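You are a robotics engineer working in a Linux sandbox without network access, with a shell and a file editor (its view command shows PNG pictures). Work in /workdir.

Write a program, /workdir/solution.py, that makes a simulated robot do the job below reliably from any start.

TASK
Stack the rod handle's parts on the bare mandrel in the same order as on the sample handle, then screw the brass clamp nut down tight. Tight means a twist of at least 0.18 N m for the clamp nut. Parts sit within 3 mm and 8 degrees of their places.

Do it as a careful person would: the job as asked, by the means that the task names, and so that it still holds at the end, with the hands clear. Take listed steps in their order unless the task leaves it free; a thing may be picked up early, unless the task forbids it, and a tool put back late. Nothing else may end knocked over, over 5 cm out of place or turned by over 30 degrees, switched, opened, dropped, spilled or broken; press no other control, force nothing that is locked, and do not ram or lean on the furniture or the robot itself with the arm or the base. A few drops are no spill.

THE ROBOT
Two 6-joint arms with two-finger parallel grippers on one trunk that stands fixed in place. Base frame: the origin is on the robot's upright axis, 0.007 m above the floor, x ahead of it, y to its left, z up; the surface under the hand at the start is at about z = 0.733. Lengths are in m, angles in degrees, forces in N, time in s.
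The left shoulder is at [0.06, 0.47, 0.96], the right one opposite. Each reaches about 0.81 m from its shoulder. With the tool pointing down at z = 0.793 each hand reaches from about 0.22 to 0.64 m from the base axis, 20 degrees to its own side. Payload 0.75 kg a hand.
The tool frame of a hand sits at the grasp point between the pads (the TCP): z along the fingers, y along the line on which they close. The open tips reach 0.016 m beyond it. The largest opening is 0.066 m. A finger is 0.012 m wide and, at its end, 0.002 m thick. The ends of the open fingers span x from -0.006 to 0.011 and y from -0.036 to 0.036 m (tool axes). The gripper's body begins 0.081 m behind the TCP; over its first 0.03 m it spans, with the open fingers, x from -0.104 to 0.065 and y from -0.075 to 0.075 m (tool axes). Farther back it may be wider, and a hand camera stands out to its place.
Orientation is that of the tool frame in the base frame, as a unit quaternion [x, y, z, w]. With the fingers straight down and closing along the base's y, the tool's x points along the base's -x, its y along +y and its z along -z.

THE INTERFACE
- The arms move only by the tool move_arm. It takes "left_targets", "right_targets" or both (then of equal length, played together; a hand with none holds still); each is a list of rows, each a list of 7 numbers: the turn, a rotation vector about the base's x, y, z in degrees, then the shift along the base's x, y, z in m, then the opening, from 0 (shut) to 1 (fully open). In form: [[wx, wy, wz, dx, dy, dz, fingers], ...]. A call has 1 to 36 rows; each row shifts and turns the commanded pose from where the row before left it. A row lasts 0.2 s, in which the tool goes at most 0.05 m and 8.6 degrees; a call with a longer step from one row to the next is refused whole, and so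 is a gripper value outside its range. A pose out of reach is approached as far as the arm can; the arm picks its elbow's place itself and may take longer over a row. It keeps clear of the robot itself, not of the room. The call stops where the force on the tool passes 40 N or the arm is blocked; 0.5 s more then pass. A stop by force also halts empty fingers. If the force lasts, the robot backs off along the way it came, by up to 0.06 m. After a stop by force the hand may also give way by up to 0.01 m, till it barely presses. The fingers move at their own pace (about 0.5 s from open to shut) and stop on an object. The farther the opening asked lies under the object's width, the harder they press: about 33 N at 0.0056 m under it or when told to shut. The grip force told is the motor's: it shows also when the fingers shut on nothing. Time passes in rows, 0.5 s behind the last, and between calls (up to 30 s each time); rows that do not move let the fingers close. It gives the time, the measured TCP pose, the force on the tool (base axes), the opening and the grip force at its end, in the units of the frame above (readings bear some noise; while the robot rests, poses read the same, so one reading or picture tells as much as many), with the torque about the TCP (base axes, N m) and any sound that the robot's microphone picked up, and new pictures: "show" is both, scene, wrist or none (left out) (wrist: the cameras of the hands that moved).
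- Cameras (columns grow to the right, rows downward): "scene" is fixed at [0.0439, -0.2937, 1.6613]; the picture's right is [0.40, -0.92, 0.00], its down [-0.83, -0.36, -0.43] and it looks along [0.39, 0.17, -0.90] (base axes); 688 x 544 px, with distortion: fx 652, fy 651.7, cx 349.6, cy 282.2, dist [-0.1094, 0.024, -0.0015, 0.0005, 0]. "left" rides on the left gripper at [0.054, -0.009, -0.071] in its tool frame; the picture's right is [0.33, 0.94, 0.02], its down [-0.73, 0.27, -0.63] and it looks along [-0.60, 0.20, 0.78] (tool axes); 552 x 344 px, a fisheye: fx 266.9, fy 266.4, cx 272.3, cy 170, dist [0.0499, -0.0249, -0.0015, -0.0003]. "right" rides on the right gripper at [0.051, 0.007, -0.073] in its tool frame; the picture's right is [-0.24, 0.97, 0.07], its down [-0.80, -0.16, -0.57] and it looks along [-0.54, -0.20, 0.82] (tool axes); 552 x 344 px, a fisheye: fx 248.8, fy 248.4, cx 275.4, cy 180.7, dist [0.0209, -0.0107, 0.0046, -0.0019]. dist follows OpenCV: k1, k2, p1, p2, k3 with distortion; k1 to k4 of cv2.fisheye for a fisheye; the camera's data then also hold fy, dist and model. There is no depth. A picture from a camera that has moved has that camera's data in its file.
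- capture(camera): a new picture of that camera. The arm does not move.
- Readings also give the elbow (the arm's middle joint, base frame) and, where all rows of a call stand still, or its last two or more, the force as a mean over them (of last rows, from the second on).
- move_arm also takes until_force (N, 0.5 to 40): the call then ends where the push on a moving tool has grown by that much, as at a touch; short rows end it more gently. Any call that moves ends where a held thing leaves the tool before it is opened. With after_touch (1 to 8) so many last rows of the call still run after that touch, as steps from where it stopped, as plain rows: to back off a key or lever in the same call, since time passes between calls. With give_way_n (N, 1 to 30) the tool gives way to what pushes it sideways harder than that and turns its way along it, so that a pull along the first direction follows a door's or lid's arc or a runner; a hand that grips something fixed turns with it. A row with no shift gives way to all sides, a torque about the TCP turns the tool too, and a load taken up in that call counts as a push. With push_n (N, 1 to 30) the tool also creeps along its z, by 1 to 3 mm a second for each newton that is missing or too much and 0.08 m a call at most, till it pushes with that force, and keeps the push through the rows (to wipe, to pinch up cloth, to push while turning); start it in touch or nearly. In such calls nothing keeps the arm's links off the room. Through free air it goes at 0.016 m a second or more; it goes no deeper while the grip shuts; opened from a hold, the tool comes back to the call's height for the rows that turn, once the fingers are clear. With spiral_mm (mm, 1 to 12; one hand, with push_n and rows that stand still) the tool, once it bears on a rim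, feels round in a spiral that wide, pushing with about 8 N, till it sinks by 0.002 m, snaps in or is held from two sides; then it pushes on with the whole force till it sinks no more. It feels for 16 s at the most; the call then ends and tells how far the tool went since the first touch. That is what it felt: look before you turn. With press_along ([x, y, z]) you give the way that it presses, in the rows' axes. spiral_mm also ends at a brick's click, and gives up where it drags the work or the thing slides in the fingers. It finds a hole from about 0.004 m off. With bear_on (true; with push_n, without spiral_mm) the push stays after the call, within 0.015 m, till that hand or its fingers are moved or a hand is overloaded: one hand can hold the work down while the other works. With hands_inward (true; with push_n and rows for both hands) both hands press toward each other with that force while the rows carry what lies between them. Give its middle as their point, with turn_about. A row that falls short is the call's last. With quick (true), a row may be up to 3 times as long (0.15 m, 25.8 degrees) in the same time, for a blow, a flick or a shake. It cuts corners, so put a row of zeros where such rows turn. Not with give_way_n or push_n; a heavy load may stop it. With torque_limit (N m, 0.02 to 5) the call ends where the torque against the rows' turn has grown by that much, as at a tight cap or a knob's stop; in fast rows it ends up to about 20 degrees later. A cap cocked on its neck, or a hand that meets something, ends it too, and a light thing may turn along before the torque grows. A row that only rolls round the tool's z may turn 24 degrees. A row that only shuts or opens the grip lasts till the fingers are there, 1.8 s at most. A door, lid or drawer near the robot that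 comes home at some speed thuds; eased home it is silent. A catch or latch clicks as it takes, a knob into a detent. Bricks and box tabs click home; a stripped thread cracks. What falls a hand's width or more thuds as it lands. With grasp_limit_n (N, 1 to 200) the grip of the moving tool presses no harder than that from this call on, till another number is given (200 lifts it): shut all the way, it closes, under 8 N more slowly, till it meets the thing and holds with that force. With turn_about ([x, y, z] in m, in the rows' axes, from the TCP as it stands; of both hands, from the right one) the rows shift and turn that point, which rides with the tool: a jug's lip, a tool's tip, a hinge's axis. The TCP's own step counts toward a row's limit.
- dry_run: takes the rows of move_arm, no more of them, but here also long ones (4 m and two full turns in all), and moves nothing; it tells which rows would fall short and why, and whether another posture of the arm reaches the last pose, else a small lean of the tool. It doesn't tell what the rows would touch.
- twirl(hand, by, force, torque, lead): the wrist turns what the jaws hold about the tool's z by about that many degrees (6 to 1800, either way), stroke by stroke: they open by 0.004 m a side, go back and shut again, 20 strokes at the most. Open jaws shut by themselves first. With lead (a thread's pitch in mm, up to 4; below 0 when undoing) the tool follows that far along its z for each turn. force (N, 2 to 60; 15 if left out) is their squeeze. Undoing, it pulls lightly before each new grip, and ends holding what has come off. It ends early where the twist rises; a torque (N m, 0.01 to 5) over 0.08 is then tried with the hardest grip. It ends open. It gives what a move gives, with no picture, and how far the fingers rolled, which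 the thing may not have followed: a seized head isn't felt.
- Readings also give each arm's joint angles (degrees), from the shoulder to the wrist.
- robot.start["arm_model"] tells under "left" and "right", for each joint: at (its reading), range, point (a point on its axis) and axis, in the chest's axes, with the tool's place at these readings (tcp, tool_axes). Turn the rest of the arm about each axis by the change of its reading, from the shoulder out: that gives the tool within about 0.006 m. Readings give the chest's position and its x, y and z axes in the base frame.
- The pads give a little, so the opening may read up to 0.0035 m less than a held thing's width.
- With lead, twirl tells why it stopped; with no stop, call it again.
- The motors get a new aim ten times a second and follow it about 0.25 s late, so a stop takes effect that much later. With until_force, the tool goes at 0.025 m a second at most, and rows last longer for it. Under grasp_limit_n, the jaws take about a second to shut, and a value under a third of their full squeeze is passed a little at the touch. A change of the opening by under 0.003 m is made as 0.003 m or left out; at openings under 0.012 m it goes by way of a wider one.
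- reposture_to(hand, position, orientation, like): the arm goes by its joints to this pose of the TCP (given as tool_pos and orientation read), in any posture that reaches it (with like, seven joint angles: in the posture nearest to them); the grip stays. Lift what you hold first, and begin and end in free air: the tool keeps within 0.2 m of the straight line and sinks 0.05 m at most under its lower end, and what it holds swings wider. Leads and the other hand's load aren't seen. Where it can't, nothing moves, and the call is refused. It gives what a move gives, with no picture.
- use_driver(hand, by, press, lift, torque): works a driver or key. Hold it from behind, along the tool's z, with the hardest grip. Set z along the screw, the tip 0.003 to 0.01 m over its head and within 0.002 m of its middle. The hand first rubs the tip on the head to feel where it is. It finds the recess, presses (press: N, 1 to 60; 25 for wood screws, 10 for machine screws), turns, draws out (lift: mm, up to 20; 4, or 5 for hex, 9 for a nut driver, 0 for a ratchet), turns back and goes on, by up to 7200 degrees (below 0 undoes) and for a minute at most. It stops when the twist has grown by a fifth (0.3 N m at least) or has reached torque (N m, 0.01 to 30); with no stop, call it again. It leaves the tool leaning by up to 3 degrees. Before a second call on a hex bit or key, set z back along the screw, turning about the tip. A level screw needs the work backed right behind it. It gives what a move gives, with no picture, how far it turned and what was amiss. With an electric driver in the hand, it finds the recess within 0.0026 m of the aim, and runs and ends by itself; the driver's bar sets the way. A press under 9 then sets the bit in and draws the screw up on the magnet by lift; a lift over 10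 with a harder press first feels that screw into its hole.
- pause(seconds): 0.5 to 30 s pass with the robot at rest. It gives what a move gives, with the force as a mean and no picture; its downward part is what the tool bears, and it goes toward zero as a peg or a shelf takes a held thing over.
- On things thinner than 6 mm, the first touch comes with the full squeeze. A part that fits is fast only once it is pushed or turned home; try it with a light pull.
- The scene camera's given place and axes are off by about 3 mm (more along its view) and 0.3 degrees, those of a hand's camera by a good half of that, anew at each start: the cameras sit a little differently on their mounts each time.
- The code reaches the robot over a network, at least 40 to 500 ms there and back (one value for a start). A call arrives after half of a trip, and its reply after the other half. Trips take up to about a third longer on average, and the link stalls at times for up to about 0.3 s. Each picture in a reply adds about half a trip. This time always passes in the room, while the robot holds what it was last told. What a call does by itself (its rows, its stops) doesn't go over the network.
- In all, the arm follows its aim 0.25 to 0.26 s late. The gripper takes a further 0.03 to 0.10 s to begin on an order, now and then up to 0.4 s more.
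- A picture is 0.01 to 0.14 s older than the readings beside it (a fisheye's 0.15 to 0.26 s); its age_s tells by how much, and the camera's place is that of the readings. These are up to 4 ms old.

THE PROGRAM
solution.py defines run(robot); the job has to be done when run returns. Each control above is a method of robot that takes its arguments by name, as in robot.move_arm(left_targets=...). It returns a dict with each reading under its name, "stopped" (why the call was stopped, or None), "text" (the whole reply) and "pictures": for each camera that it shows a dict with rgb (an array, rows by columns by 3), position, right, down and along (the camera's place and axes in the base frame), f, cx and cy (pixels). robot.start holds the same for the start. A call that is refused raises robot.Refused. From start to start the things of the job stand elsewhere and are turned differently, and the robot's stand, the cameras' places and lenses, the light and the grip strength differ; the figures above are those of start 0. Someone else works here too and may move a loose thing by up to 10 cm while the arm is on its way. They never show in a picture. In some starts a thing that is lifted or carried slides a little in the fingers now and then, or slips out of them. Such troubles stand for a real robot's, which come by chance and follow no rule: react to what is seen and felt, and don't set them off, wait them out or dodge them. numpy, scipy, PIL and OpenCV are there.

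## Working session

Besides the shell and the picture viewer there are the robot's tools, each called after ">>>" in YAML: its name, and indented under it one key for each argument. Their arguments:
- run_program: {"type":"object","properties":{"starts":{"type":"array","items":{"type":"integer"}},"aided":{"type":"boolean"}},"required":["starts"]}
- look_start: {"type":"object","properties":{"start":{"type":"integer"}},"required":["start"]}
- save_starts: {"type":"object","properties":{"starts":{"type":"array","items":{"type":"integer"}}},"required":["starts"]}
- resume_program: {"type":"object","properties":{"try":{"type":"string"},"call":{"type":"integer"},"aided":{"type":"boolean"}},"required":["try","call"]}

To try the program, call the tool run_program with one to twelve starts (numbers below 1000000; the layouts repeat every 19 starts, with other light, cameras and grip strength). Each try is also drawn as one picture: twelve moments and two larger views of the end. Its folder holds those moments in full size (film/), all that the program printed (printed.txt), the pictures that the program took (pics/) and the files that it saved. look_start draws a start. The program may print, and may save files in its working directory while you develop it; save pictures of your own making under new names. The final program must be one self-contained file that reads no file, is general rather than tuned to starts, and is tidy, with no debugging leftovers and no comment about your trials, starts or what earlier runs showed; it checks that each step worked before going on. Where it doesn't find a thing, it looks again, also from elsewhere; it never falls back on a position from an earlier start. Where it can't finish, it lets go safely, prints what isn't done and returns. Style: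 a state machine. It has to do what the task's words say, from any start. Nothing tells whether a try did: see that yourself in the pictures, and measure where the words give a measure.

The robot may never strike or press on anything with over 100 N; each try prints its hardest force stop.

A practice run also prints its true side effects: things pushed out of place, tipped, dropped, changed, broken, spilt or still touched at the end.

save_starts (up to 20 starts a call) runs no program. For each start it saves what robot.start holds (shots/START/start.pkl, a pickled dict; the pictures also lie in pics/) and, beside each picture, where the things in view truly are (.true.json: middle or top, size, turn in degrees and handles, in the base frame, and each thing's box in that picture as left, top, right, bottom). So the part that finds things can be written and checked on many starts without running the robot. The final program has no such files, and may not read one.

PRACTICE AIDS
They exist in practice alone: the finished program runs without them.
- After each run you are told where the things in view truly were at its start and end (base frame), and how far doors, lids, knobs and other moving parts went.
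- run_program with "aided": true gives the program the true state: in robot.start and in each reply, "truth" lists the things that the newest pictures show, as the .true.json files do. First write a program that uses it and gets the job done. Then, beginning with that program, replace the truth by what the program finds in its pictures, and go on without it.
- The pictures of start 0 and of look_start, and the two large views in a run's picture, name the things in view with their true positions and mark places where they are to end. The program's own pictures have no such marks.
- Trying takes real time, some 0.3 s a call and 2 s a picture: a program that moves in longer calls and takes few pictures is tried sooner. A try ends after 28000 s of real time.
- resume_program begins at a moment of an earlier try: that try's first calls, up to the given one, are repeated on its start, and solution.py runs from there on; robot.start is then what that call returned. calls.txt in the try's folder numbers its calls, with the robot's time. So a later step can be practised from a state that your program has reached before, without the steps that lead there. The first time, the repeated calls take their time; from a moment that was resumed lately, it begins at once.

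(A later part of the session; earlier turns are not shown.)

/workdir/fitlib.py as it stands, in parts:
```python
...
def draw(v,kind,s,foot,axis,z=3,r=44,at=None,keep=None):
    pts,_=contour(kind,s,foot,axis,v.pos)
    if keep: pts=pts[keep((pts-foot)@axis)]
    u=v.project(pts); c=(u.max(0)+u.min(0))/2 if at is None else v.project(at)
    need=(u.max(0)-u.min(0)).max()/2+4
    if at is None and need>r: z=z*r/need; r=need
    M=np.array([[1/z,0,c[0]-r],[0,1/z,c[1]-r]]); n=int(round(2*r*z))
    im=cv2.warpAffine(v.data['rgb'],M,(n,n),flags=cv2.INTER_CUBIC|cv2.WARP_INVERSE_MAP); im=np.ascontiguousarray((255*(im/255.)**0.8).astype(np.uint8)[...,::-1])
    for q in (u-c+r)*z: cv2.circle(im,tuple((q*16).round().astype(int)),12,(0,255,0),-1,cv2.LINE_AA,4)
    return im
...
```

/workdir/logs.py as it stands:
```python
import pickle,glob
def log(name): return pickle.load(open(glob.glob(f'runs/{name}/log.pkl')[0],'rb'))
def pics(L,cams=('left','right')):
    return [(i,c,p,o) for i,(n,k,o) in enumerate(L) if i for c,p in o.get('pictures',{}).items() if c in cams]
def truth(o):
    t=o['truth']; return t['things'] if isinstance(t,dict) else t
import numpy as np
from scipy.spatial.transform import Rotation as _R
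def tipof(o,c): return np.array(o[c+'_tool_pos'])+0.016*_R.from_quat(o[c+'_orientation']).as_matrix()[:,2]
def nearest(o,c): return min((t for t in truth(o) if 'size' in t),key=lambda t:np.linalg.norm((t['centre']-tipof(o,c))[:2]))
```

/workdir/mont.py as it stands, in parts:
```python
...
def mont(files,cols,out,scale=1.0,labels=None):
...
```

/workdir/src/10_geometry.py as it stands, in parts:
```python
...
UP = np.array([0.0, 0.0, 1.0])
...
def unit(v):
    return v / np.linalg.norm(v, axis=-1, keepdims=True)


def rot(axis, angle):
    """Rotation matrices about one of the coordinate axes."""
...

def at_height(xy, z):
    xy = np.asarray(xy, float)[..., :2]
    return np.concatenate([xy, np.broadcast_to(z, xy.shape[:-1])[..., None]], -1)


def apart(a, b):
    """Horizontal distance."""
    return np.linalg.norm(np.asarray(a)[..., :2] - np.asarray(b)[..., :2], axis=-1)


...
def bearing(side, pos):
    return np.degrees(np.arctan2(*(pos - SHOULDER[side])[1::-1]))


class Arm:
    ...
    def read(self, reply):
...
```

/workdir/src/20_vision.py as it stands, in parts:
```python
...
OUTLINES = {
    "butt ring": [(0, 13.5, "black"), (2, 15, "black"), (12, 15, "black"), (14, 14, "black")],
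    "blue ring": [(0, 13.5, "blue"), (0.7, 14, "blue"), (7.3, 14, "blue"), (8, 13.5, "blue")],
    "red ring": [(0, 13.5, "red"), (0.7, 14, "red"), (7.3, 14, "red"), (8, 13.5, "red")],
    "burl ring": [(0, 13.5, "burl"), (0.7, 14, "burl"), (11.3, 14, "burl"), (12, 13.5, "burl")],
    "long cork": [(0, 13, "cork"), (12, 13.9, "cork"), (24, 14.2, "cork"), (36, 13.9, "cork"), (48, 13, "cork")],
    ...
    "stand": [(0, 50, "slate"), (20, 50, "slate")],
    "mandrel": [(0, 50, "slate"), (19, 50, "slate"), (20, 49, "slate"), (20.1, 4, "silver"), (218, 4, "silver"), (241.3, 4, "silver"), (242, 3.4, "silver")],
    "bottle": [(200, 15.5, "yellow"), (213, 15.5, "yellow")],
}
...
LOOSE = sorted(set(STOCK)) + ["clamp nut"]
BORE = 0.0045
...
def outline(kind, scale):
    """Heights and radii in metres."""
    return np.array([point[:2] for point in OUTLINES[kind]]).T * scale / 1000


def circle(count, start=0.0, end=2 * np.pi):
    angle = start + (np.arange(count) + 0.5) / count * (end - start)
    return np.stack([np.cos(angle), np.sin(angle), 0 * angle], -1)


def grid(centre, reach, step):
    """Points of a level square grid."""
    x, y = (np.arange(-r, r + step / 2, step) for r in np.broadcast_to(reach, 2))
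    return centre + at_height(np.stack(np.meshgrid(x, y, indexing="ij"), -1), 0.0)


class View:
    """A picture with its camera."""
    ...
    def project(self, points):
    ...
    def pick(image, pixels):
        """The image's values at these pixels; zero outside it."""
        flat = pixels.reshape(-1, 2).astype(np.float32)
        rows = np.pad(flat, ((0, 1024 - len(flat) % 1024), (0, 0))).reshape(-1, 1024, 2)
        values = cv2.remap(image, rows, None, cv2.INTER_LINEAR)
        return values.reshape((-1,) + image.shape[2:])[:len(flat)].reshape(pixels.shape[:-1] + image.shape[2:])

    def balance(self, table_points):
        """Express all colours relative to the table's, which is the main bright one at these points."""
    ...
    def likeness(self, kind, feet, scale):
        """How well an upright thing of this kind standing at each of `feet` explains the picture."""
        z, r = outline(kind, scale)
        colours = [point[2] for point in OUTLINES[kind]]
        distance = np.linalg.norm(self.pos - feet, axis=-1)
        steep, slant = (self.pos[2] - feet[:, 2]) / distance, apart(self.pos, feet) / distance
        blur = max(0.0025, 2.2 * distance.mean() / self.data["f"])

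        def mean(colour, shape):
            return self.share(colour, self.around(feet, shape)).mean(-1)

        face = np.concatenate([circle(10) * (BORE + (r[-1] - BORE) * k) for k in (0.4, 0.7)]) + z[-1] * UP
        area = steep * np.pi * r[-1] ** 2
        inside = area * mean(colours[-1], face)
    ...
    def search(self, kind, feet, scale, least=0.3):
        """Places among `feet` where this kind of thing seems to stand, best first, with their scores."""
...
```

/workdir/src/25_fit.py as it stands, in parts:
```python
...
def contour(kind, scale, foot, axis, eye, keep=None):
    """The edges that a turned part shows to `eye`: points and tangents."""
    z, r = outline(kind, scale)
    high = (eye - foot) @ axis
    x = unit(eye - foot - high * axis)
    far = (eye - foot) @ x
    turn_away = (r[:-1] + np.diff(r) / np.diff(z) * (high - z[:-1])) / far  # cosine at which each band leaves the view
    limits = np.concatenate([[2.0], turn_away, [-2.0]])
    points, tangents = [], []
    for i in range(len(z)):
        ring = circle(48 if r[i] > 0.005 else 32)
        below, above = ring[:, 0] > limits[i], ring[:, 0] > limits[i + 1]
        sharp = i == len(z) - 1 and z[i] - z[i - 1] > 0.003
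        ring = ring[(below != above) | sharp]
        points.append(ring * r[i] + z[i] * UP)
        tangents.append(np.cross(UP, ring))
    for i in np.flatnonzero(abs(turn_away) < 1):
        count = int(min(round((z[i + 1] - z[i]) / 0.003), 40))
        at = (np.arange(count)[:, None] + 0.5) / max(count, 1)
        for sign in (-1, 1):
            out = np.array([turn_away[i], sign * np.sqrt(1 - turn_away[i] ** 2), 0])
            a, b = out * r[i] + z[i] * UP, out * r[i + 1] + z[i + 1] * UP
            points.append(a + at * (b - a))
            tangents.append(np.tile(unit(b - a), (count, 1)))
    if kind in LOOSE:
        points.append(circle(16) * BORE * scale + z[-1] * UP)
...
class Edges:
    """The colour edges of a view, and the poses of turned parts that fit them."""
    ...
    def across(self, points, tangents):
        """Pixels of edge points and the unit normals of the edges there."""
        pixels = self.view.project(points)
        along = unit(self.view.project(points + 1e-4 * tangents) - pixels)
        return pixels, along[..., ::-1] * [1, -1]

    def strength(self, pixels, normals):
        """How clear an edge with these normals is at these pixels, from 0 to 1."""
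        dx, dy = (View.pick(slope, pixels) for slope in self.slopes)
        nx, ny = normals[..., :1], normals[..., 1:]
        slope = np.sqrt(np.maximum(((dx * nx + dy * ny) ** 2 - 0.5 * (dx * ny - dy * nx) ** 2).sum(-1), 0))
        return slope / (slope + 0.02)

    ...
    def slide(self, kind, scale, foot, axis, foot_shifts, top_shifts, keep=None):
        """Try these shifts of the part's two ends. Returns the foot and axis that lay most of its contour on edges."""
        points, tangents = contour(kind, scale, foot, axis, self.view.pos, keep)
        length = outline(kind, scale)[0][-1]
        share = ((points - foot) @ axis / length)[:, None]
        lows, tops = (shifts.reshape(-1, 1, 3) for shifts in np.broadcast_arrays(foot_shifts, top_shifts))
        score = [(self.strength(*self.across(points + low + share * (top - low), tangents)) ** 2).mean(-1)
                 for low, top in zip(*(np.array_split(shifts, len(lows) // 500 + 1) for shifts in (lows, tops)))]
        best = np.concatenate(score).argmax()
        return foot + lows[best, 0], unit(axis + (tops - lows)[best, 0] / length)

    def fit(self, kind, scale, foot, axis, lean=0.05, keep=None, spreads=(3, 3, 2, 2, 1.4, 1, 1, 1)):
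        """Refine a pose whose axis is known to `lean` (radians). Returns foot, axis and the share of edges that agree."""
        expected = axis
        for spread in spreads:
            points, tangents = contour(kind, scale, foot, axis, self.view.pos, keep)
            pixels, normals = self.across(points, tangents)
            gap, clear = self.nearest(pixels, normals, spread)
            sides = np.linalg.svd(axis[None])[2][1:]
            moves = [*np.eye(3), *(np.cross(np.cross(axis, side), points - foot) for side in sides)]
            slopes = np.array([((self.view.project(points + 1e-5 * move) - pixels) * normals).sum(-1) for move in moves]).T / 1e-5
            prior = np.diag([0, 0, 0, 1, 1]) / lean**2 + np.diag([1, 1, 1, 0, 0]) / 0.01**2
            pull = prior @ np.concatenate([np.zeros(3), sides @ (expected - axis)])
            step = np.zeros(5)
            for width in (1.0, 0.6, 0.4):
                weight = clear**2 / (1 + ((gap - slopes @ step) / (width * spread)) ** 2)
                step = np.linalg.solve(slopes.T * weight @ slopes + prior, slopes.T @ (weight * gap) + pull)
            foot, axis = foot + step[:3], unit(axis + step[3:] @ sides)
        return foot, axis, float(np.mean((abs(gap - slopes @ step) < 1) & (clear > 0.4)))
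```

View /workdir/v/a.png

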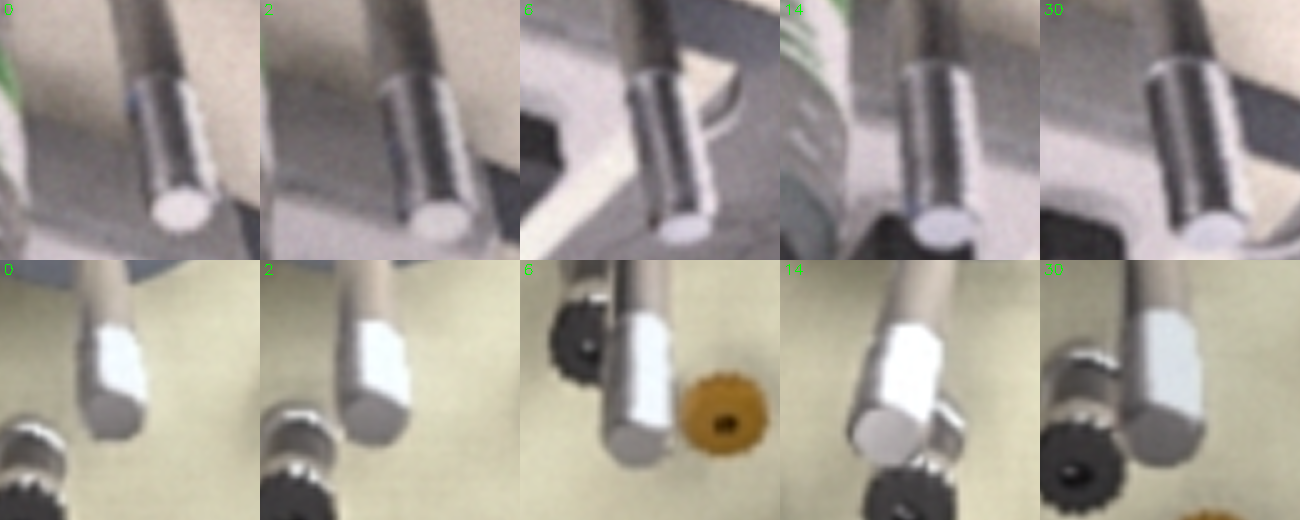

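```bash
cd /workdir && python - <<'E'
s=open('src/25_fit.py').read()
s=s.replace('''        sharp = i == len(z) - 1 and z[i] - z[i - 1] > 0.003
        ring = ring[(below != above) | sharp]
''','''        crease = colours[i] != colours[i - 1] or (i == len(z) - 1 and z[i] - z[i - 1] > 0.003)
        ring = ring[(below != above) | (above & crease)]
''').replace('''    high = (eye - foot) @ axis
''','''    colours = [point[2] for point in OUTLINES[kind]]
    high = (eye - foot) @ axis
''').replace("count = int(min(round((z[i + 1] - z[i]) / 0.003), 40))","count = round((z[i + 1] - z[i]) / 0.002)")
s=s.replace("lean=0.05, keep=None, spreads","lean=0.05, rise=0.1, keep=None, spreads").replace('''        expected = axis
''','''        first_foot, first_axis = foot, axis
''').replace('''            prior = np.diag([0, 0, 0, 1, 1]) / lean**2 + np.diag([1, 1, 1, 0, 0]) / 0.01**2
            pull = prior @ np.concatenate([np.zeros(3), sides @ (expected - axis)])
''','''            prior = np.diag(np.array([0.1, 0.1, rise, lean, lean]) ** -2.0)
            pull = prior @ np.concatenate([first_foot - foot, sides @ (first_axis - axis)])
''')
open('src/25_fit.py','w').write(s)
s=open('src/20_vision.py').read()
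a=s.index('    "mandrel"'); b=s.index('    "bottle": [(200')
s=s[:a]+'''    "tip": [(-50, 4, "steel"), (-24, 4, "thread"), (-0.7, 4, "thread"), (0, 3.4, "steel")],
'''+s[b:]
open('src/20_vision.py','w').write(s)
E
cat > t3.py <<'E'
from fitlib import *
import pickle
D=[]
for name,sl in (('014_start2',slice(0,5)),('014_start8',slice(0,5)),('014_start10',slice(0,5)),('015_start1',slice(0,99)),('015_start2',slice(0,99))):
    L=log(name); t=[t for t in truth(L[3][2]) if t['name']=='mandrel stand'][0]; s=t['size'][2]/0.242
    F=at_height(t['centre'],t['foot_top_z'][0]); M=F+0.242*s*UP
    for i,c,p,o in pics(L)[sl]:
        if c+'_tool_pos' not in o: o=L[i-1][2]
        v=View(p); v.balance(grid(F,0.1,0.004)); sc,f0=v.search('stand',grid(F,0.05,0.003),s,0.05)[0]; v.tones=None; v.maps={}
        e=Edges(v); f0,_,q=e.fit('stand',s,f0,UP,0.01); ax=unit(M-f0)
        g=grid(np.zeros(3),0.016,0.0005); top,_=e.slide('tip',s,M,ax,g,g,keep=lambda z:z>-0.045)
        D.append([name,i,c,o,e,s,f0,top,M])
E
cat > t4.py <<'E'
exec(open('t3.py').read())
base=[4,-24,4,-0.7,3.4]
def setp(b): OUTLINES['tip']=[(-50,b[0],'steel'),(b[1]-0.3,b[0],'steel'),(b[1],b[2],'thread'),(b[3],b[2],'thread'),(0,b[4],'steel')]
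sub=D[:15]+D[15::7]
def score():
    tot=0
    for d in sub:
        name,i,c,o,e,s,f0,top,M=d; ax=unit(top-f0); pts,tg=contour('tip',s,top,ax,e.view.pos,lambda z:z>-0.045)
        g=grid(np.zeros(3),0.0008,0.0001).reshape(-1,1,3); sc=(e.strength(*e.across(pts+g,tg))**2).mean(-1); tot+=sc.max()
    return tot/len(sub)
for k,vals in ((1,np.arange(-28,-16,1.)),(4,np.arange(3,3.9,0.1)),(2,np.arange(3.6,4.4,0.1)),(0,np.arange(3.4,4.3,0.1)),(3,[-0.3,-0.6,-1,-1.5,-2]),(1,None)):
    if vals is None: vals=base[1]+np.arange(-0.75,0.8,0.25)
    r=[]
    for x in vals: b=list(base); b[k]=x; setp(b); r.append(score())
    base[k]=vals[int(np.argmax(r))]; print(k,np.round(vals,2),np.round(r,3))
print(base)
E
sed -i 's/length = outline(kind, scale)\[0\]\[-1\]/length = np.ptp(outline(kind, scale)[0])/' src/25_fit.py; python t4.py
```

```text
1 [-28. -27. -26. -25. -24. -23. -22. -21. -20. -19. -18. -17.] [0.531 0.533 0.538 0.541 0.546 0.551 0.561 0.565 0.564 0.56  0.555 0.547]
4 [3.  3.1 3.2 3.3 3.4 3.5 3.6 3.7 3.8] [0.572 0.572 0.57  0.568 0.565 0.562 0.554 0.545 0.539]
2 [3.6 3.7 3.8 3.9 4.  4.1 4.2 4.3 4.4] [0.519 0.525 0.537 0.562 0.572 0.567 0.558 0.549 0.541]
0 [3.4 3.5 3.6 3.7 3.8 3.9 4.  4.1 4.2] [0.556 0.559 0.562 0.564 0.569 0.571 0.572 0.56  0.533]
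3 [-0.3 -0.6 -1.  -1.5 -2. ] [0.568 0.572 0.573 0.575 0.571]
1 [-21.75 -21.5  -21.25 -21.   -20.75 -20.5  -20.25] [0.57  0.571 0.574 0.575 0.574 0.573 0.572]
[np.float64(4.0), np.float64(-21.0), np.float64(4.0), -1.5, np.float64(3.1)]
```

```bash
cd /workdir && sed -i 's/    "tip": .*/    "tip": [(-50, 4, "steel"), (-21, 4, "thread"), (-1.4, 4, "thread"), (0, 3.05, "steel")],/' src/20_vision.py && cat > t4.py <<'E'
exec(open('t3.py').read())
last=None
for name,i,c,o,e,s,f0,top,M in D:
    ax=unit(top-f0); top,_,q=e.fit('tip',s,top,ax,1e-4,1e-4,keep=lambda z:z>-0.045,spreads=(1,1,0.8,0.8))
    ax=unit(top-f0); E=Rotation.align_vectors([UP],[ax])[0].as_matrix(); tip=tipof(o,c); X=tip+E@(top-tip); C=tip+E@(e.view.pos-tip); d=X-C
    Y=C+d*(M[2]-C[2])/d[2]; H=rot(2,np.radians(bearing(c,M)))
    if name!=last: print('\n',name); last=name
    print(((tip-M)@H*1000).round(0) if (i%2 or '014' in name) else '',((Y-M)@H*1000)[:2].round(2),np.degrees(ax@H)[:2].round(2),round(q,2),end='\n' if (i%2==0 or '014' in name) else ' ')
E
python t4.py
```

```text
 014_start2
[-1. -4. 32.] [-0.8  -0.35] [0.02 3.36] 0.87
[ 0. -1. 20.] [-0.13 -0.04] [0.02 3.39] 0.89
[-2. -0. -3.] [-0.22 -0.42] [-0.01  3.42] 0.86
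[-30.   0.  -1.] [ 0.65 -0.59] [0.55 3.45] 0.86
[-0.  0. -3.] [ 1.49 -0.51] [0.09 3.43] 0.9

 014_start8
[ 1. -1. 32.] [ 3.02 -3.98] [-1.29  0.01] 0.75
[-0. -2. 11.] [ 8.2 -7.6] [-0.37 -0.87] 0.49
[-1.  0.  0.] [ 4.48 -3.73] [-1.19  0.04] 0.75
[-31.  -0.   1.] [ 4.93 -3.99] [-0.64  0.05] 0.78
[0. 0. 0.] [ 5.65 -3.91] [-1.13  0.07] 0.83

 014_start10
[-2.  1. 33.] [ 1.54 -0.02] [-0.38  1.85] 0.93
[-0.  0. 19.] [1.95 0.02] [-0.32  1.86] 0.94
[-1. -1.  1.] [1.82 0.22] [-0.41  1.87] 0.94
[-31.   0.   3.] [ 2.56 -0.11] [0.05 1.82] 0.85
[ 0. -1. -4.] [3.5  0.41] [-0.36  1.87] 0.94

 015_start1
[-0.  1. 27.] [5.02 1.04] [ 0.18 -2.89] 0.79  [5.3  1.02] [ 0.22 -2.88] 0.78
[ 0.  1. 16.] [-0.53  1.78] [-1.29 -2.62] 0.63  [5.44 0.92] [ 0.05 -2.77] 0.71
[-1. -0.  7.] [0.49 1.63] [-1.04 -2.58] 0.6  [0.32 1.67] [-1.1  -2.57] 0.57
[-31.   0.  -2.] [7.65 0.25] [ 0.47 -2.8 ] 0.76  [10.91 -0.11] [ 0.88 -2.84] 0.72
[-0. -0. 12.] [0.67 1.64] [-1.19 -2.63] 0.58  [-0.38  1.5 ] [-1.17 -2.64] 0.58
[-3.  0. 10.] [-0.27  1.78] [-1.11 -2.62] 0.57  [0.04 1.88] [-1.18 -2.53] 0.5
[0. 0. 9.] [-0.18  1.72] [-1.11 -2.66] 0.52  [0.09 1.85] [-1.28 -2.53] 0.54
[-1. 14.  7.] [ 5.59 -0.11] [ 0.14 -3.05] 0.79  [ 5.78 -0.1 ] [ 0.13 -3.07] 0.7
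[ 0.  1. 11.] [-0.02  1.39] [-1.15 -2.61] 0.57  [-0.15  1.77] [-1.21 -2.6 ] 0.61
[ -1. -15.   8.] [6.18 1.71] [ 0.5  -2.55] 0.79  [6.5  1.71] [ 0.61 -2.54] 0.79
[ 0. -0. 11.] [-0.    1.65] [-1.21 -2.6 ] 0.63  [-0.29  1.91] [-1.34 -2.52] 0.61
[-1. -0.  9.] [-0.22  1.71] [-1.24 -2.55] 0.53  [0.1  1.44] [-1.24 -2.58] 0.56
[ 0. -1.  1.] [0.08 1.68] [-1.14 -2.55] 0.56  [0.78 1.62] [-0.95 -2.58] 0.57
[-0. -1. -9.] [7.19 0.66] [ 0.72 -2.83] 0.74  [7.23 0.72] [ 0.69 -2.82] 0.76
[-0.  0.  4.] [1.6  1.59] [-0.96 -2.64] 0.56  [0.3  1.64] [-1.1  -2.59] 0.6
[-1.  0. -1.] [-1.19  1.53] [-1.45 -2.61] 0.49  [6.76 0.64] [ 0.46 -2.83] 0.72
[ 0.  0. -4.] [6.25 0.85] [ 0.56 -2.88] 0.71  [6.63 0.56] [ 0.56 -2.85] 0.77

 015_start2
[-1. -2. 29.] [-0.15  0.03] [-0.05  3.42] 0.89  [-0.09 -0.06] [0.04 3.4 ] 0.85
[-0.  0. 20.] [-0.21 -0.35] [0.03 3.35] 0.86  [-0.1  -0.41] [0.07 3.35] 0.88
[-1. -0.  9.] [-0.49 -0.72] [-0.07  3.39] 0.83  [-0.47 -0.23] [-0.08  3.31] 0.91
[-31.   0.   7.] [ 0.96 -0.31] [0.57 3.46] 0.84  [ 1.52 -0.4 ] [0.55 3.43] 0.81
[ 0. -0.  8.] [ 0.72 -0.45] [0.   3.38] 0.9  [ 0.17 -0.34] [0.03 3.41] 0.85
[-2.  0. 13.] [ 0.05 -0.26] [0.12 3.46] 0.89  [ 0.06 -0.26] [0.09 3.45] 0.91
[-1. -0.  9.] [-0.08 -0.67] [-0.02  3.35] 0.85  [ 0.2 -0.6] [0.03 3.37] 0.88
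[-1. 14.  8.] [ 0.4 -0.3] [0.15 3.29] 0.86  [ 0.58 -0.94] [0.21 3.25] 0.81
[ 0.  1. 10.] [ 0.23 -0.62] [0.1  3.38] 0.83  [ 0.16 -0.2 ] [0.04 3.43] 0.86
[ -0. -15.  10.] [-0.11 -0.06] [0.1  3.46] 0.87  [-0.03  0.11] [0.12 3.46] 0.86
[ 0. -1.  9.] [-0.01 -0.14] [0.03 3.41] 0.85  [ 0.02 -0.3 ] [0.04 3.44] 0.85
[-1. -1. 12.] [ 0.38 -0.28] [0.09 3.39] 0.83  [ 0.13 -0.32] [0.11 3.38] 0.8
[-1. -1. -1.] [-0.02 -0.41] [0.09 3.41] 0.92  [ 0.31 -0.37] [0.17 3.42] 0.85
[-1.  0. -8.] [ 0.74 -0.58] [0.2  3.46] 0.81  [ 0.75 -0.6 ] [0.22 3.46] 0.82
[0. 0. 6.] [ 0.47 -0.38] [0.13 3.45] 0.89  [ 0.21 -0.47] [0.07 3.42] 0.87
[-0.  0. -0.] [ 0.03 -0.38] [0.11 3.4 ] 0.83  [ 0.37 -0.34] [0.11 3.41] 0.88
[-0.  0. -3.] [ 0.37 -0.5 ] [0.14 3.43] 0.87  [ 0.45 -0.5 ] [0.14 3.43] 0.87
```

```bash
cd /workdir && sed -i "s/g=grid(np.zeros(3),0.016,0.0005); top,_=e.slide('tip',s,M,ax/g=grid(np.zeros(3),0.018,0.0004); top,_=e.slide('tip',s,f0+ax*0.242*s,ax/" t3.py && python t4.py | head -42
```

```text
 014_start2
[-1. -4. 32.] [-0.8  -0.34] [0.01 3.36] 0.88
[ 0. -1. 20.] [-0.14 -0.04] [-0.03  3.37] 0.89
[-2. -0. -3.] [-0.22 -0.42] [-0.01  3.42] 0.86
[-30.   0.  -1.] [ 0.49 -0.67] [0.15 3.38] 0.81
[-0.  0. -3.] [ 1.49 -0.52] [0.   3.41] 0.88

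 014_start8
[ 1. -1. 32.] [ 3.05 -4.  ] [-1.17  0.03] 0.77
[-0. -2. 11.] [ 4.22 -3.94] [-1.34  0.02] 0.75
[-1.  0.  0.] [ 4.47 -3.73] [-1.32  0.02] 0.75
[-31.  -0.   1.] [ 4.55 -3.97] [-1.26 -0.01] 0.68
[0. 0. 0.] [ 5.64 -3.93] [-1.3   0.03] 0.84

 014_start10
[-2.  1. 33.] [ 1.53 -0.01] [-0.41  1.86] 0.93
[-0.  0. 19.] [1.95 0.01] [-0.34  1.86] 0.93
[-1. -1.  1.] [1.82 0.23] [-0.39  1.87] 0.94
[-31.   0.   3.] [ 2.32 -0.06] [-0.35  1.87] 0.86
[ 0. -1. -4.] [3.52 0.42] [-0.46  1.88] 0.94

 015_start1
[-0.  1. 27.] [4.06 1.33] [-1.39 -2.63] 0.81  [4.5  1.28] [-1.32 -2.61] 0.79
[ 0.  1. 16.] [5.1 1. ] [-1.23 -2.61] 0.73  [5.2  1.02] [-1.09 -2.59] 0.77
[-1. -0.  7.] [-0.42  1.35] [-2.63 -2.46] 0.43  [-0.5   1.44] [-2.63 -2.44] 0.43
[-31.   0.  -2.] [6.32 0.51] [-0.76 -2.63] 0.82  [8.83 0.23] [-0.73 -2.63] 0.77
[-0. -0. 12.] [-0.08  1.31] [-2.79 -2.5 ] 0.4  [-1.22  1.21] [-2.84 -2.49] 0.45
[-3.  0. 10.] [-1.08  1.47] [-2.7  -2.49] 0.41  [-0.71  1.52] [-2.6  -2.44] 0.4
[0. 0. 9.] [-0.78  1.32] [-2.78 -2.53] 0.45  [-0.45  1.46] [-2.46 -2.47] 0.44
[-1. 14.  7.] [5.34 0.12] [-1.19 -2.59] 0.81  [5.47 0.21] [-1.12 -2.62] 0.74
[ 0.  1. 11.] [5.79 0.47] [-1.23 -2.6 ] 0.73  [-0.8   1.61] [-2.78 -2.42] 0.42
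[ -1. -15.   8.] [6.08 1.51] [-1.42 -2.66] 0.62  [5.97 1.69] [-1.61 -2.63] 0.65
[ 0. -0. 11.] [-0.59  1.24] [-2.7 -2.5] 0.4  [-0.81  1.51] [-2.6  -2.46] 0.44
[-1. -0.  9.] [-0.86  1.37] [-2.61 -2.46] 0.44  [-0.59  1.15] [-2.55 -2.49] 0.45
[ 0. -1.  1.] [-0.5   1.22] [-2.76 -2.45] 0.39  [0.27 1.07] [-2.79 -2.48] 0.38
[-0. -1. -9.] [7.08 0.8 ] [-1.3  -2.52] 0.72  [7.45 0.78] [-1.18 -2.54] 0.76
[-0.  0.  4.] [1.06 1.24] [-2.71 -2.49] 0.39  [-0.17  1.33] [-2.65 -2.45] 0.43
[-1.  0. -1.] [-1.44  1.32] [-2.72 -2.48] 0.42  [6.78 0.85] [-1.31 -2.53] 0.65
[ 0.  0. -4.] [6.28 1.09] [-1.46 -2.52] 0.61  [6.59 0.72] [-1.29 -2.54] 0.67

 015_start2
```

```bash
cd /workdir && cat > t5.py <<'E'
exec(open('t3.py').read().replace("('014_start2',slice(0,5)),('014_start8',slice(0,5)),('014_start10',slice(0,5)),","").replace(",('015_start2',slice(0,99)))",",)"))
ims=[]
for j in (2,4,8,16,26):
    name,i,c,o,e,s,f0,top,M=D[j]; ax=unit(top-f0)
    ims.append(draw(e.view,'tip',s,top,ax,5,26,top-0.005*ax))
ims.append(cv2.resize(D[4][4].view.data['rgb'][:260,130:390,::-1],None,fx=1,fy=1))
mont(ims,6,'v/a.png')
E
python t5.py
```

```text
(no output)
```

View /workdir/v/a.png

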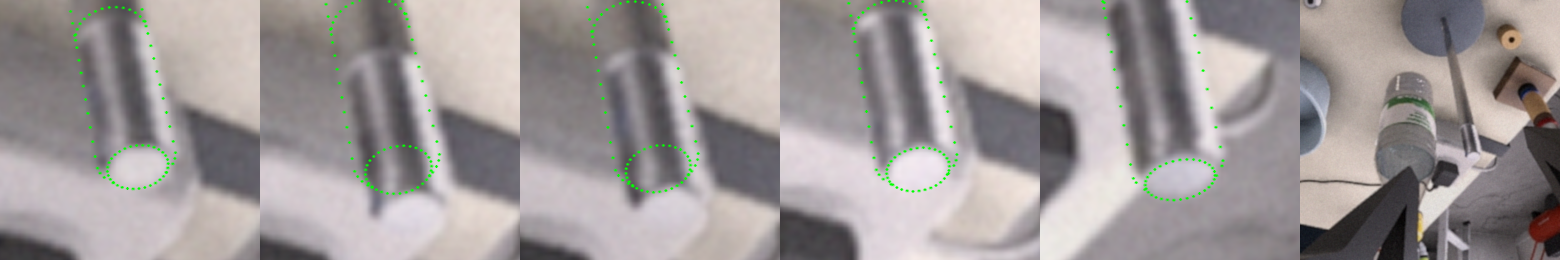

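```bash
cd /workdir && cat > src/25_fit.py <<'E'


# ---------------------------------------------------------------- exact poses from edges


class Edges:
    """The colour edges of a view, and the poses of turned things that fit them."""

    def __init__(self, view, scale):
        self.view, self.scale = view, scale
        rgb = cv2.GaussianBlur(view.rgb, (0, 0), 0.7)
        grey = rgb.mean(-1, keepdims=True)
        level = cv2.GaussianBlur(grey, (0, 0), 6)[..., None] + 40
        channels = np.concatenate([grey, 1.5 * cv2.GaussianBlur(rgb[..., ::2] - grey, (0, 0), 0.7)], -1)
        self.slopes = [cv2.Sobel(channels, cv2.CV_32F, *order, scale=1 / 8) / level for order in ((1, 0), (0, 1))]

    def contour(self, kind, foot, axis):
        """Points and tangents of the edges that a thing shows to the camera, evenly spread over the picture."""
        z, r = outline(kind, self.scale)
        colours = [point[2] for point in OUTLINES[kind]]
        high = (self.view.pos - foot) @ axis
        x = unit(self.view.pos - foot - high * axis)
        far = (self.view.pos - foot) @ x
        limb = (r[:-1] + np.diff(r) / np.diff(z) * (high - z[:-1])) / far  # cosine at which each band turns away
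        limbs, ring = np.concatenate([[2.0], limb, [-2.0]]), circle(96)
        arcs = [(ring, BORE * self.scale, z[-1])] * (kind in LOOSE)
        for i in reversed(range(len(z))):
            below, above = ring[:, 0] > limbs[i], ring[:, 0] > limbs[i + 1]
            crease = colours[i] != colours[i - 1] or (i == len(z) - 1 and z[i] - z[i - 1] > 0.003)
            arcs.append((ring[(below != above) | (above & crease)], r[i], z[i]))
        points = [arc * radius + height * UP for arc, radius, height in arcs]
        tangents = [np.cross(UP, arc) for arc, _, _ in arcs]
        for i in np.flatnonzero(abs(limb) < 1):
            at = np.arange(0.0005, z[i + 1] - z[i], 0.001)[:, None] / (z[i + 1] - z[i])
            for sign in (-1, 1):
                out = np.array([limb[i], sign * np.sqrt(1 - limb[i] ** 2), 0])
                a, b = out * r[i] + z[i] * UP, out * r[i + 1] + z[i + 1] * UP
                points.append(a + at * (b - a))
                tangents.append(0 * at + unit(b - a))
        points, tangents = np.concatenate(points), np.concatenate(tangents)
        sight = np.array([far, 0, high]) - points
        crossing = points[:, None] + sight[:, None] * ((z - points[:, 2:]) / sight[:, 2:])[..., None]
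        seen = ~((z > points[:, 2:] + 0.001) & (apart(crossing, np.zeros(2)) < r - 0.0001)).any(1)
        frame = np.array([x, np.cross(axis, x), axis])
        points, tangents = foot + points[seen] @ frame, tangents[seen] @ frame
        even = np.unique(self.view.project(points) // 2, axis=0, return_index=True)[1]
        return points[even], tangents[even]

    def across(self, points, tangents):
        """Pixels of edge points and the unit normals of the edges there."""
        pixels = self.view.project(points)
        along = unit(self.view.project(points + 1e-4 * tangents) - pixels)
        return pixels, along[..., ::-1] * [1, -1]

    def strength(self, pixels, normals):
        """How clear an edge with these normals is at these pixels, from 0 to 1."""
        dx, dy = (View.pick(slope, pixels) for slope in self.slopes)
        nx, ny = normals[..., :1], normals[..., 1:]
        slope = np.sqrt(np.maximum(((dx * nx + dy * ny) ** 2 - 2 * (dx * ny - dy * nx) ** 2).sum(-1), 0))
        return slope / (slope + 0.02)

    def nearest(self, pixels, normals, spread):
        """For each point the distance along its normal to the likeliest edge, and that edge's strength."""
        steps = np.arange(-2.5 * spread - 1, 2.5 * spread + 1.1, 0.5)
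        profile = self.strength(pixels[:, None] + steps[:, None] * normals[:, None], normals[:, None])
        profile = cv2.GaussianBlur(profile / (1 - profile), (5, 1), 1.0)
        before, here, after = profile[:, :-2], profile[:, 1:-1], profile[:, 2:]
        clear = here / (1 + here) * ((here >= before) & (here > after))
        best = np.arange(len(pixels)), (clear**2 * np.exp(-0.5 * (steps[1:-1] / spread) ** 2)).argmax(1)
        shift = 0.25 * (after - before)[best] / np.maximum(2 * here - before - after, 1e-6)[best]
        return steps[1:-1][best[1]] + np.clip(shift, -0.25, 0.25), clear[best]

    def score(self, kind, foot, axis, shifts):
        """For each shift of a thing: how much of its contour lies on edges while its top face stays plain."""
        points, tangents = self.contour(kind, foot, axis)
        normals = self.across(points, tangents)[1]
        z, r = outline(kind, self.scale)
        inner = BORE * self.scale * (kind in LOOSE)
        face = foot + z[-1] * axis + circle(8)[:, :2] @ sideways(axis) * (inner + r[-1]) * 0.48
        streaks = self.across(face, axis)[1]
        return np.concatenate([(self.strength(self.view.project(points + batch), normals) ** 2).mean(-1)
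                               - 0.3 * (self.strength(self.view.project(face + batch), streaks) ** 2).mean(-1)
                               for batch in np.array_split(shifts[:, None], len(shifts) // 500 + 1)])

    def slide(self, kind, foot, axis, shifts):
        """The best of these shifts of a thing: its score and its foot."""
        shifts = shifts.reshape(-1, 3)
        score = self.score(kind, foot, axis, shifts)
        return score.max(), foot + shifts[score.argmax()]

    def fit(self, kind, foot, axis, lean, rise=0.1, spreads=(3, 3, 2, 2, 1.4, 1, 1, 1)):
        """Refine a pose that is known to `lean` (radians) and `rise` (m): foot, axis, share of edges that agree."""
        first_foot, first_axis = foot, axis
        prior = np.diag(np.array([0.1, 0.1, rise, lean, lean]) ** -2.0)
        for spread in spreads:
            points, tangents = self.contour(kind, foot, axis)
            pixels, normals = self.across(points, tangents)
            gap, clear = self.nearest(pixels, normals, spread)
            sides = sideways(axis)
            moves = [*np.eye(3), *(np.cross(np.cross(axis, side), points - foot) for side in sides)]
            slopes = np.array([((self.view.project(points + 1e-5 * move) - pixels) * normals).sum(-1) for move in moves]).T / 1e-5
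            pull, step = prior @ np.concatenate([first_foot - foot, sides @ (first_axis - axis)]), np.zeros(5)
            for width in (1.0, 0.6, 0.4):
                weight = clear**2 / (1 + ((gap - slopes @ step) / (width * spread)) ** 2)
                step = np.linalg.solve(slopes.T * weight @ slopes + prior, slopes.T @ (weight * gap) + pull)
            foot, axis = foot + step[:3], unit(axis + step[3:] @ sides)
        return foot, axis, float(np.mean((abs(gap - slopes @ step) < 1) & (clear > 0.4)))
E
python - <<'E'
s=open('src/10_geometry.py').read()
s=s.replace('''def at_height(''','''def sideways(axis):
    """Two unit vectors square to `axis` and to each other."""
    return np.linalg.svd(axis[None])[2][1:]


def swing_onto(a, b):
    """The smallest rotation that takes the direction `a` to `b`."""
    return Rotation.align_vectors([b], [a])[0].as_matrix()


def at_height(''',1)
open('src/10_geometry.py','w').write(s)
s=open('fitlib.py').read()
s=s.replace("pts,_=contour(kind,s,foot,axis,v.pos)","pts,_=Edges(v,s).contour(kind,foot,axis)")
open('fitlib.py','w').write(s)
E
sed -i 's/(-50, 4, "steel")/(-30, 4, "steel")/' src/20_vision.py
python - <<'E'
s=open('/workdir/src/25_fit.py').read()
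s=s.replace("for i in reversed(range(len(z))):","for i in reversed(range(kind == \"tip\", len(z))):")
open('/workdir/src/25_fit.py','w').write(s)
E
sed -i "s/e=Edges(v); f0,_,q=e.fit('stand',s,/e=Edges(v,s); f0,_,q=e.fit('stand',/; s/top,_=e.slide('tip',s,f0+ax\*0.242\*s,ax,g,g,keep=lambda z:z>-0.045)/_,top=e.slide('tip',f0+ax*0.242*s,ax,g)/" t3.py; sed -i "s/e.fit('tip',s,top,ax,1e-4,1e-4,keep=lambda z:z>-0.045,/e.fit('tip',top,ax,1e-4,1e-4,/" t4.py; python t4.py | sed -n '8,14p;22,70p'
```

```text
 014_start8
[ 1. -1. 32.] [ 3.17 -3.87] [-1.12  0.04] 0.65
[-0. -2. 11.] [ 4.29 -3.88] [-1.29  0.01] 0.65
[-1.  0.  0.] [ 4.55 -3.76] [-1.29 -0.  ] 0.71
[-31.  -0.   1.] [ 4.75 -3.94] [-1.2  -0.03] 0.65
[0. 0. 0.] [ 5.73 -3.93] [-1.28  0.01] 0.74

 015_start1
[-0.  1. 27.] [4.21 1.32] [-1.3  -2.63] 0.68  [4.53 1.29] [-1.3  -2.62] 0.71
[ 0.  1. 16.] [5.14 1.06] [-1.09 -2.58] 0.71  [5.29 0.99] [-1.09 -2.6 ] 0.7
[-1. -0.  7.] [5.86 1.01] [-1.05 -2.57] 0.59  [5.83 1.04] [-1.07 -2.56] 0.64
[-31.   0.  -2.] [6.7  0.54] [-0.42 -2.66] 0.76  [9.39 0.23] [-0.29 -2.65] 0.62
[-0. -0. 12.] [6.43 0.94] [-1.21 -2.59] 0.57  [5.39 0.96] [-1.2  -2.56] 0.55
[-3.  0. 10.] [5.45 1.14] [-1.04 -2.57] 0.51  [5.83 1.05] [-0.89 -2.58] 0.52
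[0. 0. 9.] [5.59 1.06] [-1.18 -2.59] 0.59  [5.8  0.99] [-0.97 -2.59] 0.61
[-1. 14.  7.] [5.42 0.21] [-1.04 -2.6 ] 0.72  [5.49 0.37] [-1.04 -2.62] 0.65
[ 0.  1. 11.] [5.67 0.57] [-1.18 -2.58] 0.74  [5.63 1.03] [-1.17 -2.55] 0.65
[ -1. -15.   8.] [5.99 1.71] [-1.36 -2.6 ] 0.49  [6.15 1.51] [-1.5  -2.65] 0.44
[ 0. -0. 11.] [5.71 0.97] [-1.08 -2.56] 0.69  [5.41 1.14] [-1.07 -2.56] 0.62
[-1. -0.  9.] [5.45 1.04] [-1.03 -2.56] 0.66  [5.67 0.9 ] [-1.05 -2.57] 0.7
[ 0. -1.  1.] [5.62 1.  ] [-1.05 -2.55] 0.75  [6.48 0.85] [-1.11 -2.55] 0.68
[-0. -1. -9.] [7.08 0.83] [-1.33 -2.54] 0.63  [7.39 0.83] [-1.18 -2.55] 0.67
[-0.  0.  4.] [7.15 1.06] [-1.27 -2.54] 0.64  [5.97 0.97] [-1.04 -2.57] 0.64
[-1.  0. -1.] [4.57 1.1 ] [-1.03 -2.55] 0.66  [6.83 0.85] [-1.22 -2.54] 0.65
[ 0.  0. -4.] [6.41 1.05] [-1.3  -2.54] 0.71  [6.59 0.7 ] [-1.01 -2.57] 0.61

 015_start2
[-1. -2. 29.] [-0.12  0.03] [-0.05  3.39] 0.81  [-0.04 -0.05] [-0.01  3.37] 0.78
[-0.  0. 20.] [-0.16 -0.34] [0.01 3.34] 0.83  [-0.05 -0.35] [0.02 3.35] 0.83
[-1. -0.  9.] [-0.4  -0.66] [0.06 3.4 ] 0.75  [-0.37 -0.21] [0.04 3.33] 0.78
[-31.   0.   7.] [ 0.83 -0.43] [0.19 3.38] 0.77  [ 1.32 -0.47] [0.15 3.36] 0.8
[ 0. -0.  8.] [10.43 -6.98] [2.29 1.76] 0.43  [ 0.19 -0.35] [-0.01  3.37] 0.81
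[-2.  0. 13.] [ 0.09 -0.23] [0.06 3.42] 0.78  [ 0.1  -0.24] [0.05 3.42] 0.75
[-1. -0.  9.] [-0.07 -0.61] [0.   3.37] 0.77  [10.64 -6.79] [2.48 1.86] 0.53
[-1. 14.  8.] [ 0.37 -0.26] [-0.08  3.3 ] 0.77  [ 0.53 -0.92] [-0.05  3.28] 0.81
[ 0.  1. 10.] [ 0.26 -0.68] [0.02 3.34] 0.79  [ 0.23 -0.2 ] [-0.01  3.4 ] 0.84
[ -0. -15.  10.] [-0.08 -0.  ] [0.1  3.46] 0.8  [0.01 0.11] [0.12 3.44] 0.77
[ 0. -1.  9.] [ 0.06 -0.1 ] [0.03 3.39] 0.89  [ 0.04 -0.34] [0.01 3.39] 0.82
[-1. -1. 12.] [ 0.41 -0.33] [-0.01  3.34] 0.77  [ 0.19 -0.36] [0.03 3.34] 0.76
[-1. -1. -1.] [ 0.02 -0.36] [0.05 3.4 ] 0.84  [ 0.37 -0.39] [0.05 3.37] 0.75
[-1.  0. -8.] [ 0.79 -0.58] [0.08 3.42] 0.72  [ 0.79 -0.61] [0.08 3.42] 0.7
[0. 0. 6.] [ 0.54 -0.41] [0.02 3.38] 0.75  [ 0.28 -0.46] [0.01 3.38] 0.75
[-0.  0. -0.] [ 0.11 -0.43] [0.1  3.38] 0.79  [ 0.41 -0.36] [0.06 3.38] 0.82
[-0.  0. -3.] [ 0.42 -0.57] [0.05 3.39] 0.75  [ 0.52 -0.53] [0.04 3.39] 0.72
```

```bash
cd /workdir && cat > t5.py <<'E'
exec(open('t3.py').read().replace("('014_start2',slice(0,5)),('014_start8',slice(0,5)),('014_start10',slice(0,5)),",""))
for nm in ('015_start1','015_start2'):
    R=[]; DD=[d for d in D if d[0]==nm]
    print('creep',[round(np.linalg.norm(a[4].view.pos-b[4].view.pos)*1000,1) for a,b in zip(DD[::2],DD[1::2])].__repr__().replace('np.float64',''))
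    for name,i,c,o,e,s,f0,top,M in DD[1::2]:
        ax=unit(top-f0); top,_,q=e.fit('tip',top,ax,1e-4,1e-4,spreads=(1,1,0.8,0.8)); R.append((unit(top-f0),tipof(o,c),top,e.view.pos))
    ax=np.median([r[0] for r in R],0); E=swing_onto(ax,UP); H=rot(2,np.radians(bearing(c,M)))
    rays=[(tip+E@(C-tip),unit(E@(top-C))) for a,tip,top,C in R if np.linalg.norm(a-ax)<0.02]
    A=sum(np.eye(3)-np.outer(d,d) for C,d in rays); P=np.linalg.solve(A,sum((np.eye(3)-np.outer(d,d))@C for C,d in rays))
    print('tri',(P-M)@H*1000); print(np.array([((C+d*(P[2]-C[2])/d[2]-P)@H*1000)[:2] for C,d in rays]).T.round(2))
E
python t5.py
```

```text
creep [(0.0), (0.0), (0.0), (0.2), (0.2), (0.0), (0.0), (0.0), (0.1), (0.0), (0.0), (0.2), (0.2), (0.1), (0.1), (0.1), (0.0)]
tri [1.115 1.607 4.1  ]
[[-0.18 -0.03  0.02  0.17 -0.25 -0.04  0.08 -0.36  0.08  0.46 -0.18 -0.11  0.16  0.17 -0.09  0.36 -0.13]
 [ 0.25  0.02  0.07 -0.49 -0.02  0.1   0.05  0.25  0.08 -0.25  0.14 -0.08 -0.06  0.05  0.05 -0.02 -0.08]]
creep [(0.1), (0.0), (2.2), (0.1), (0.1), (0.0), (0.0), (0.0), (0.0), (0.0), (0.0), (0.0), (0.0), (0.0), (0.0), (0.0), (0.0)]
tri [-1.503 -0.799  3.533]
[[ 0.11 -0.02 -0.55  0.   -0.01 -0.05  0.31  0.08 -0.18 -0.12  0.06 -0.02  0.21  0.05  0.04  0.08]
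 [ 0.33  0.07  0.15 -0.09  0.01  0.13  0.01  0.19 -0.07 -0.   -0.01 -0.1  -0.32 -0.1  -0.03 -0.21]]
```

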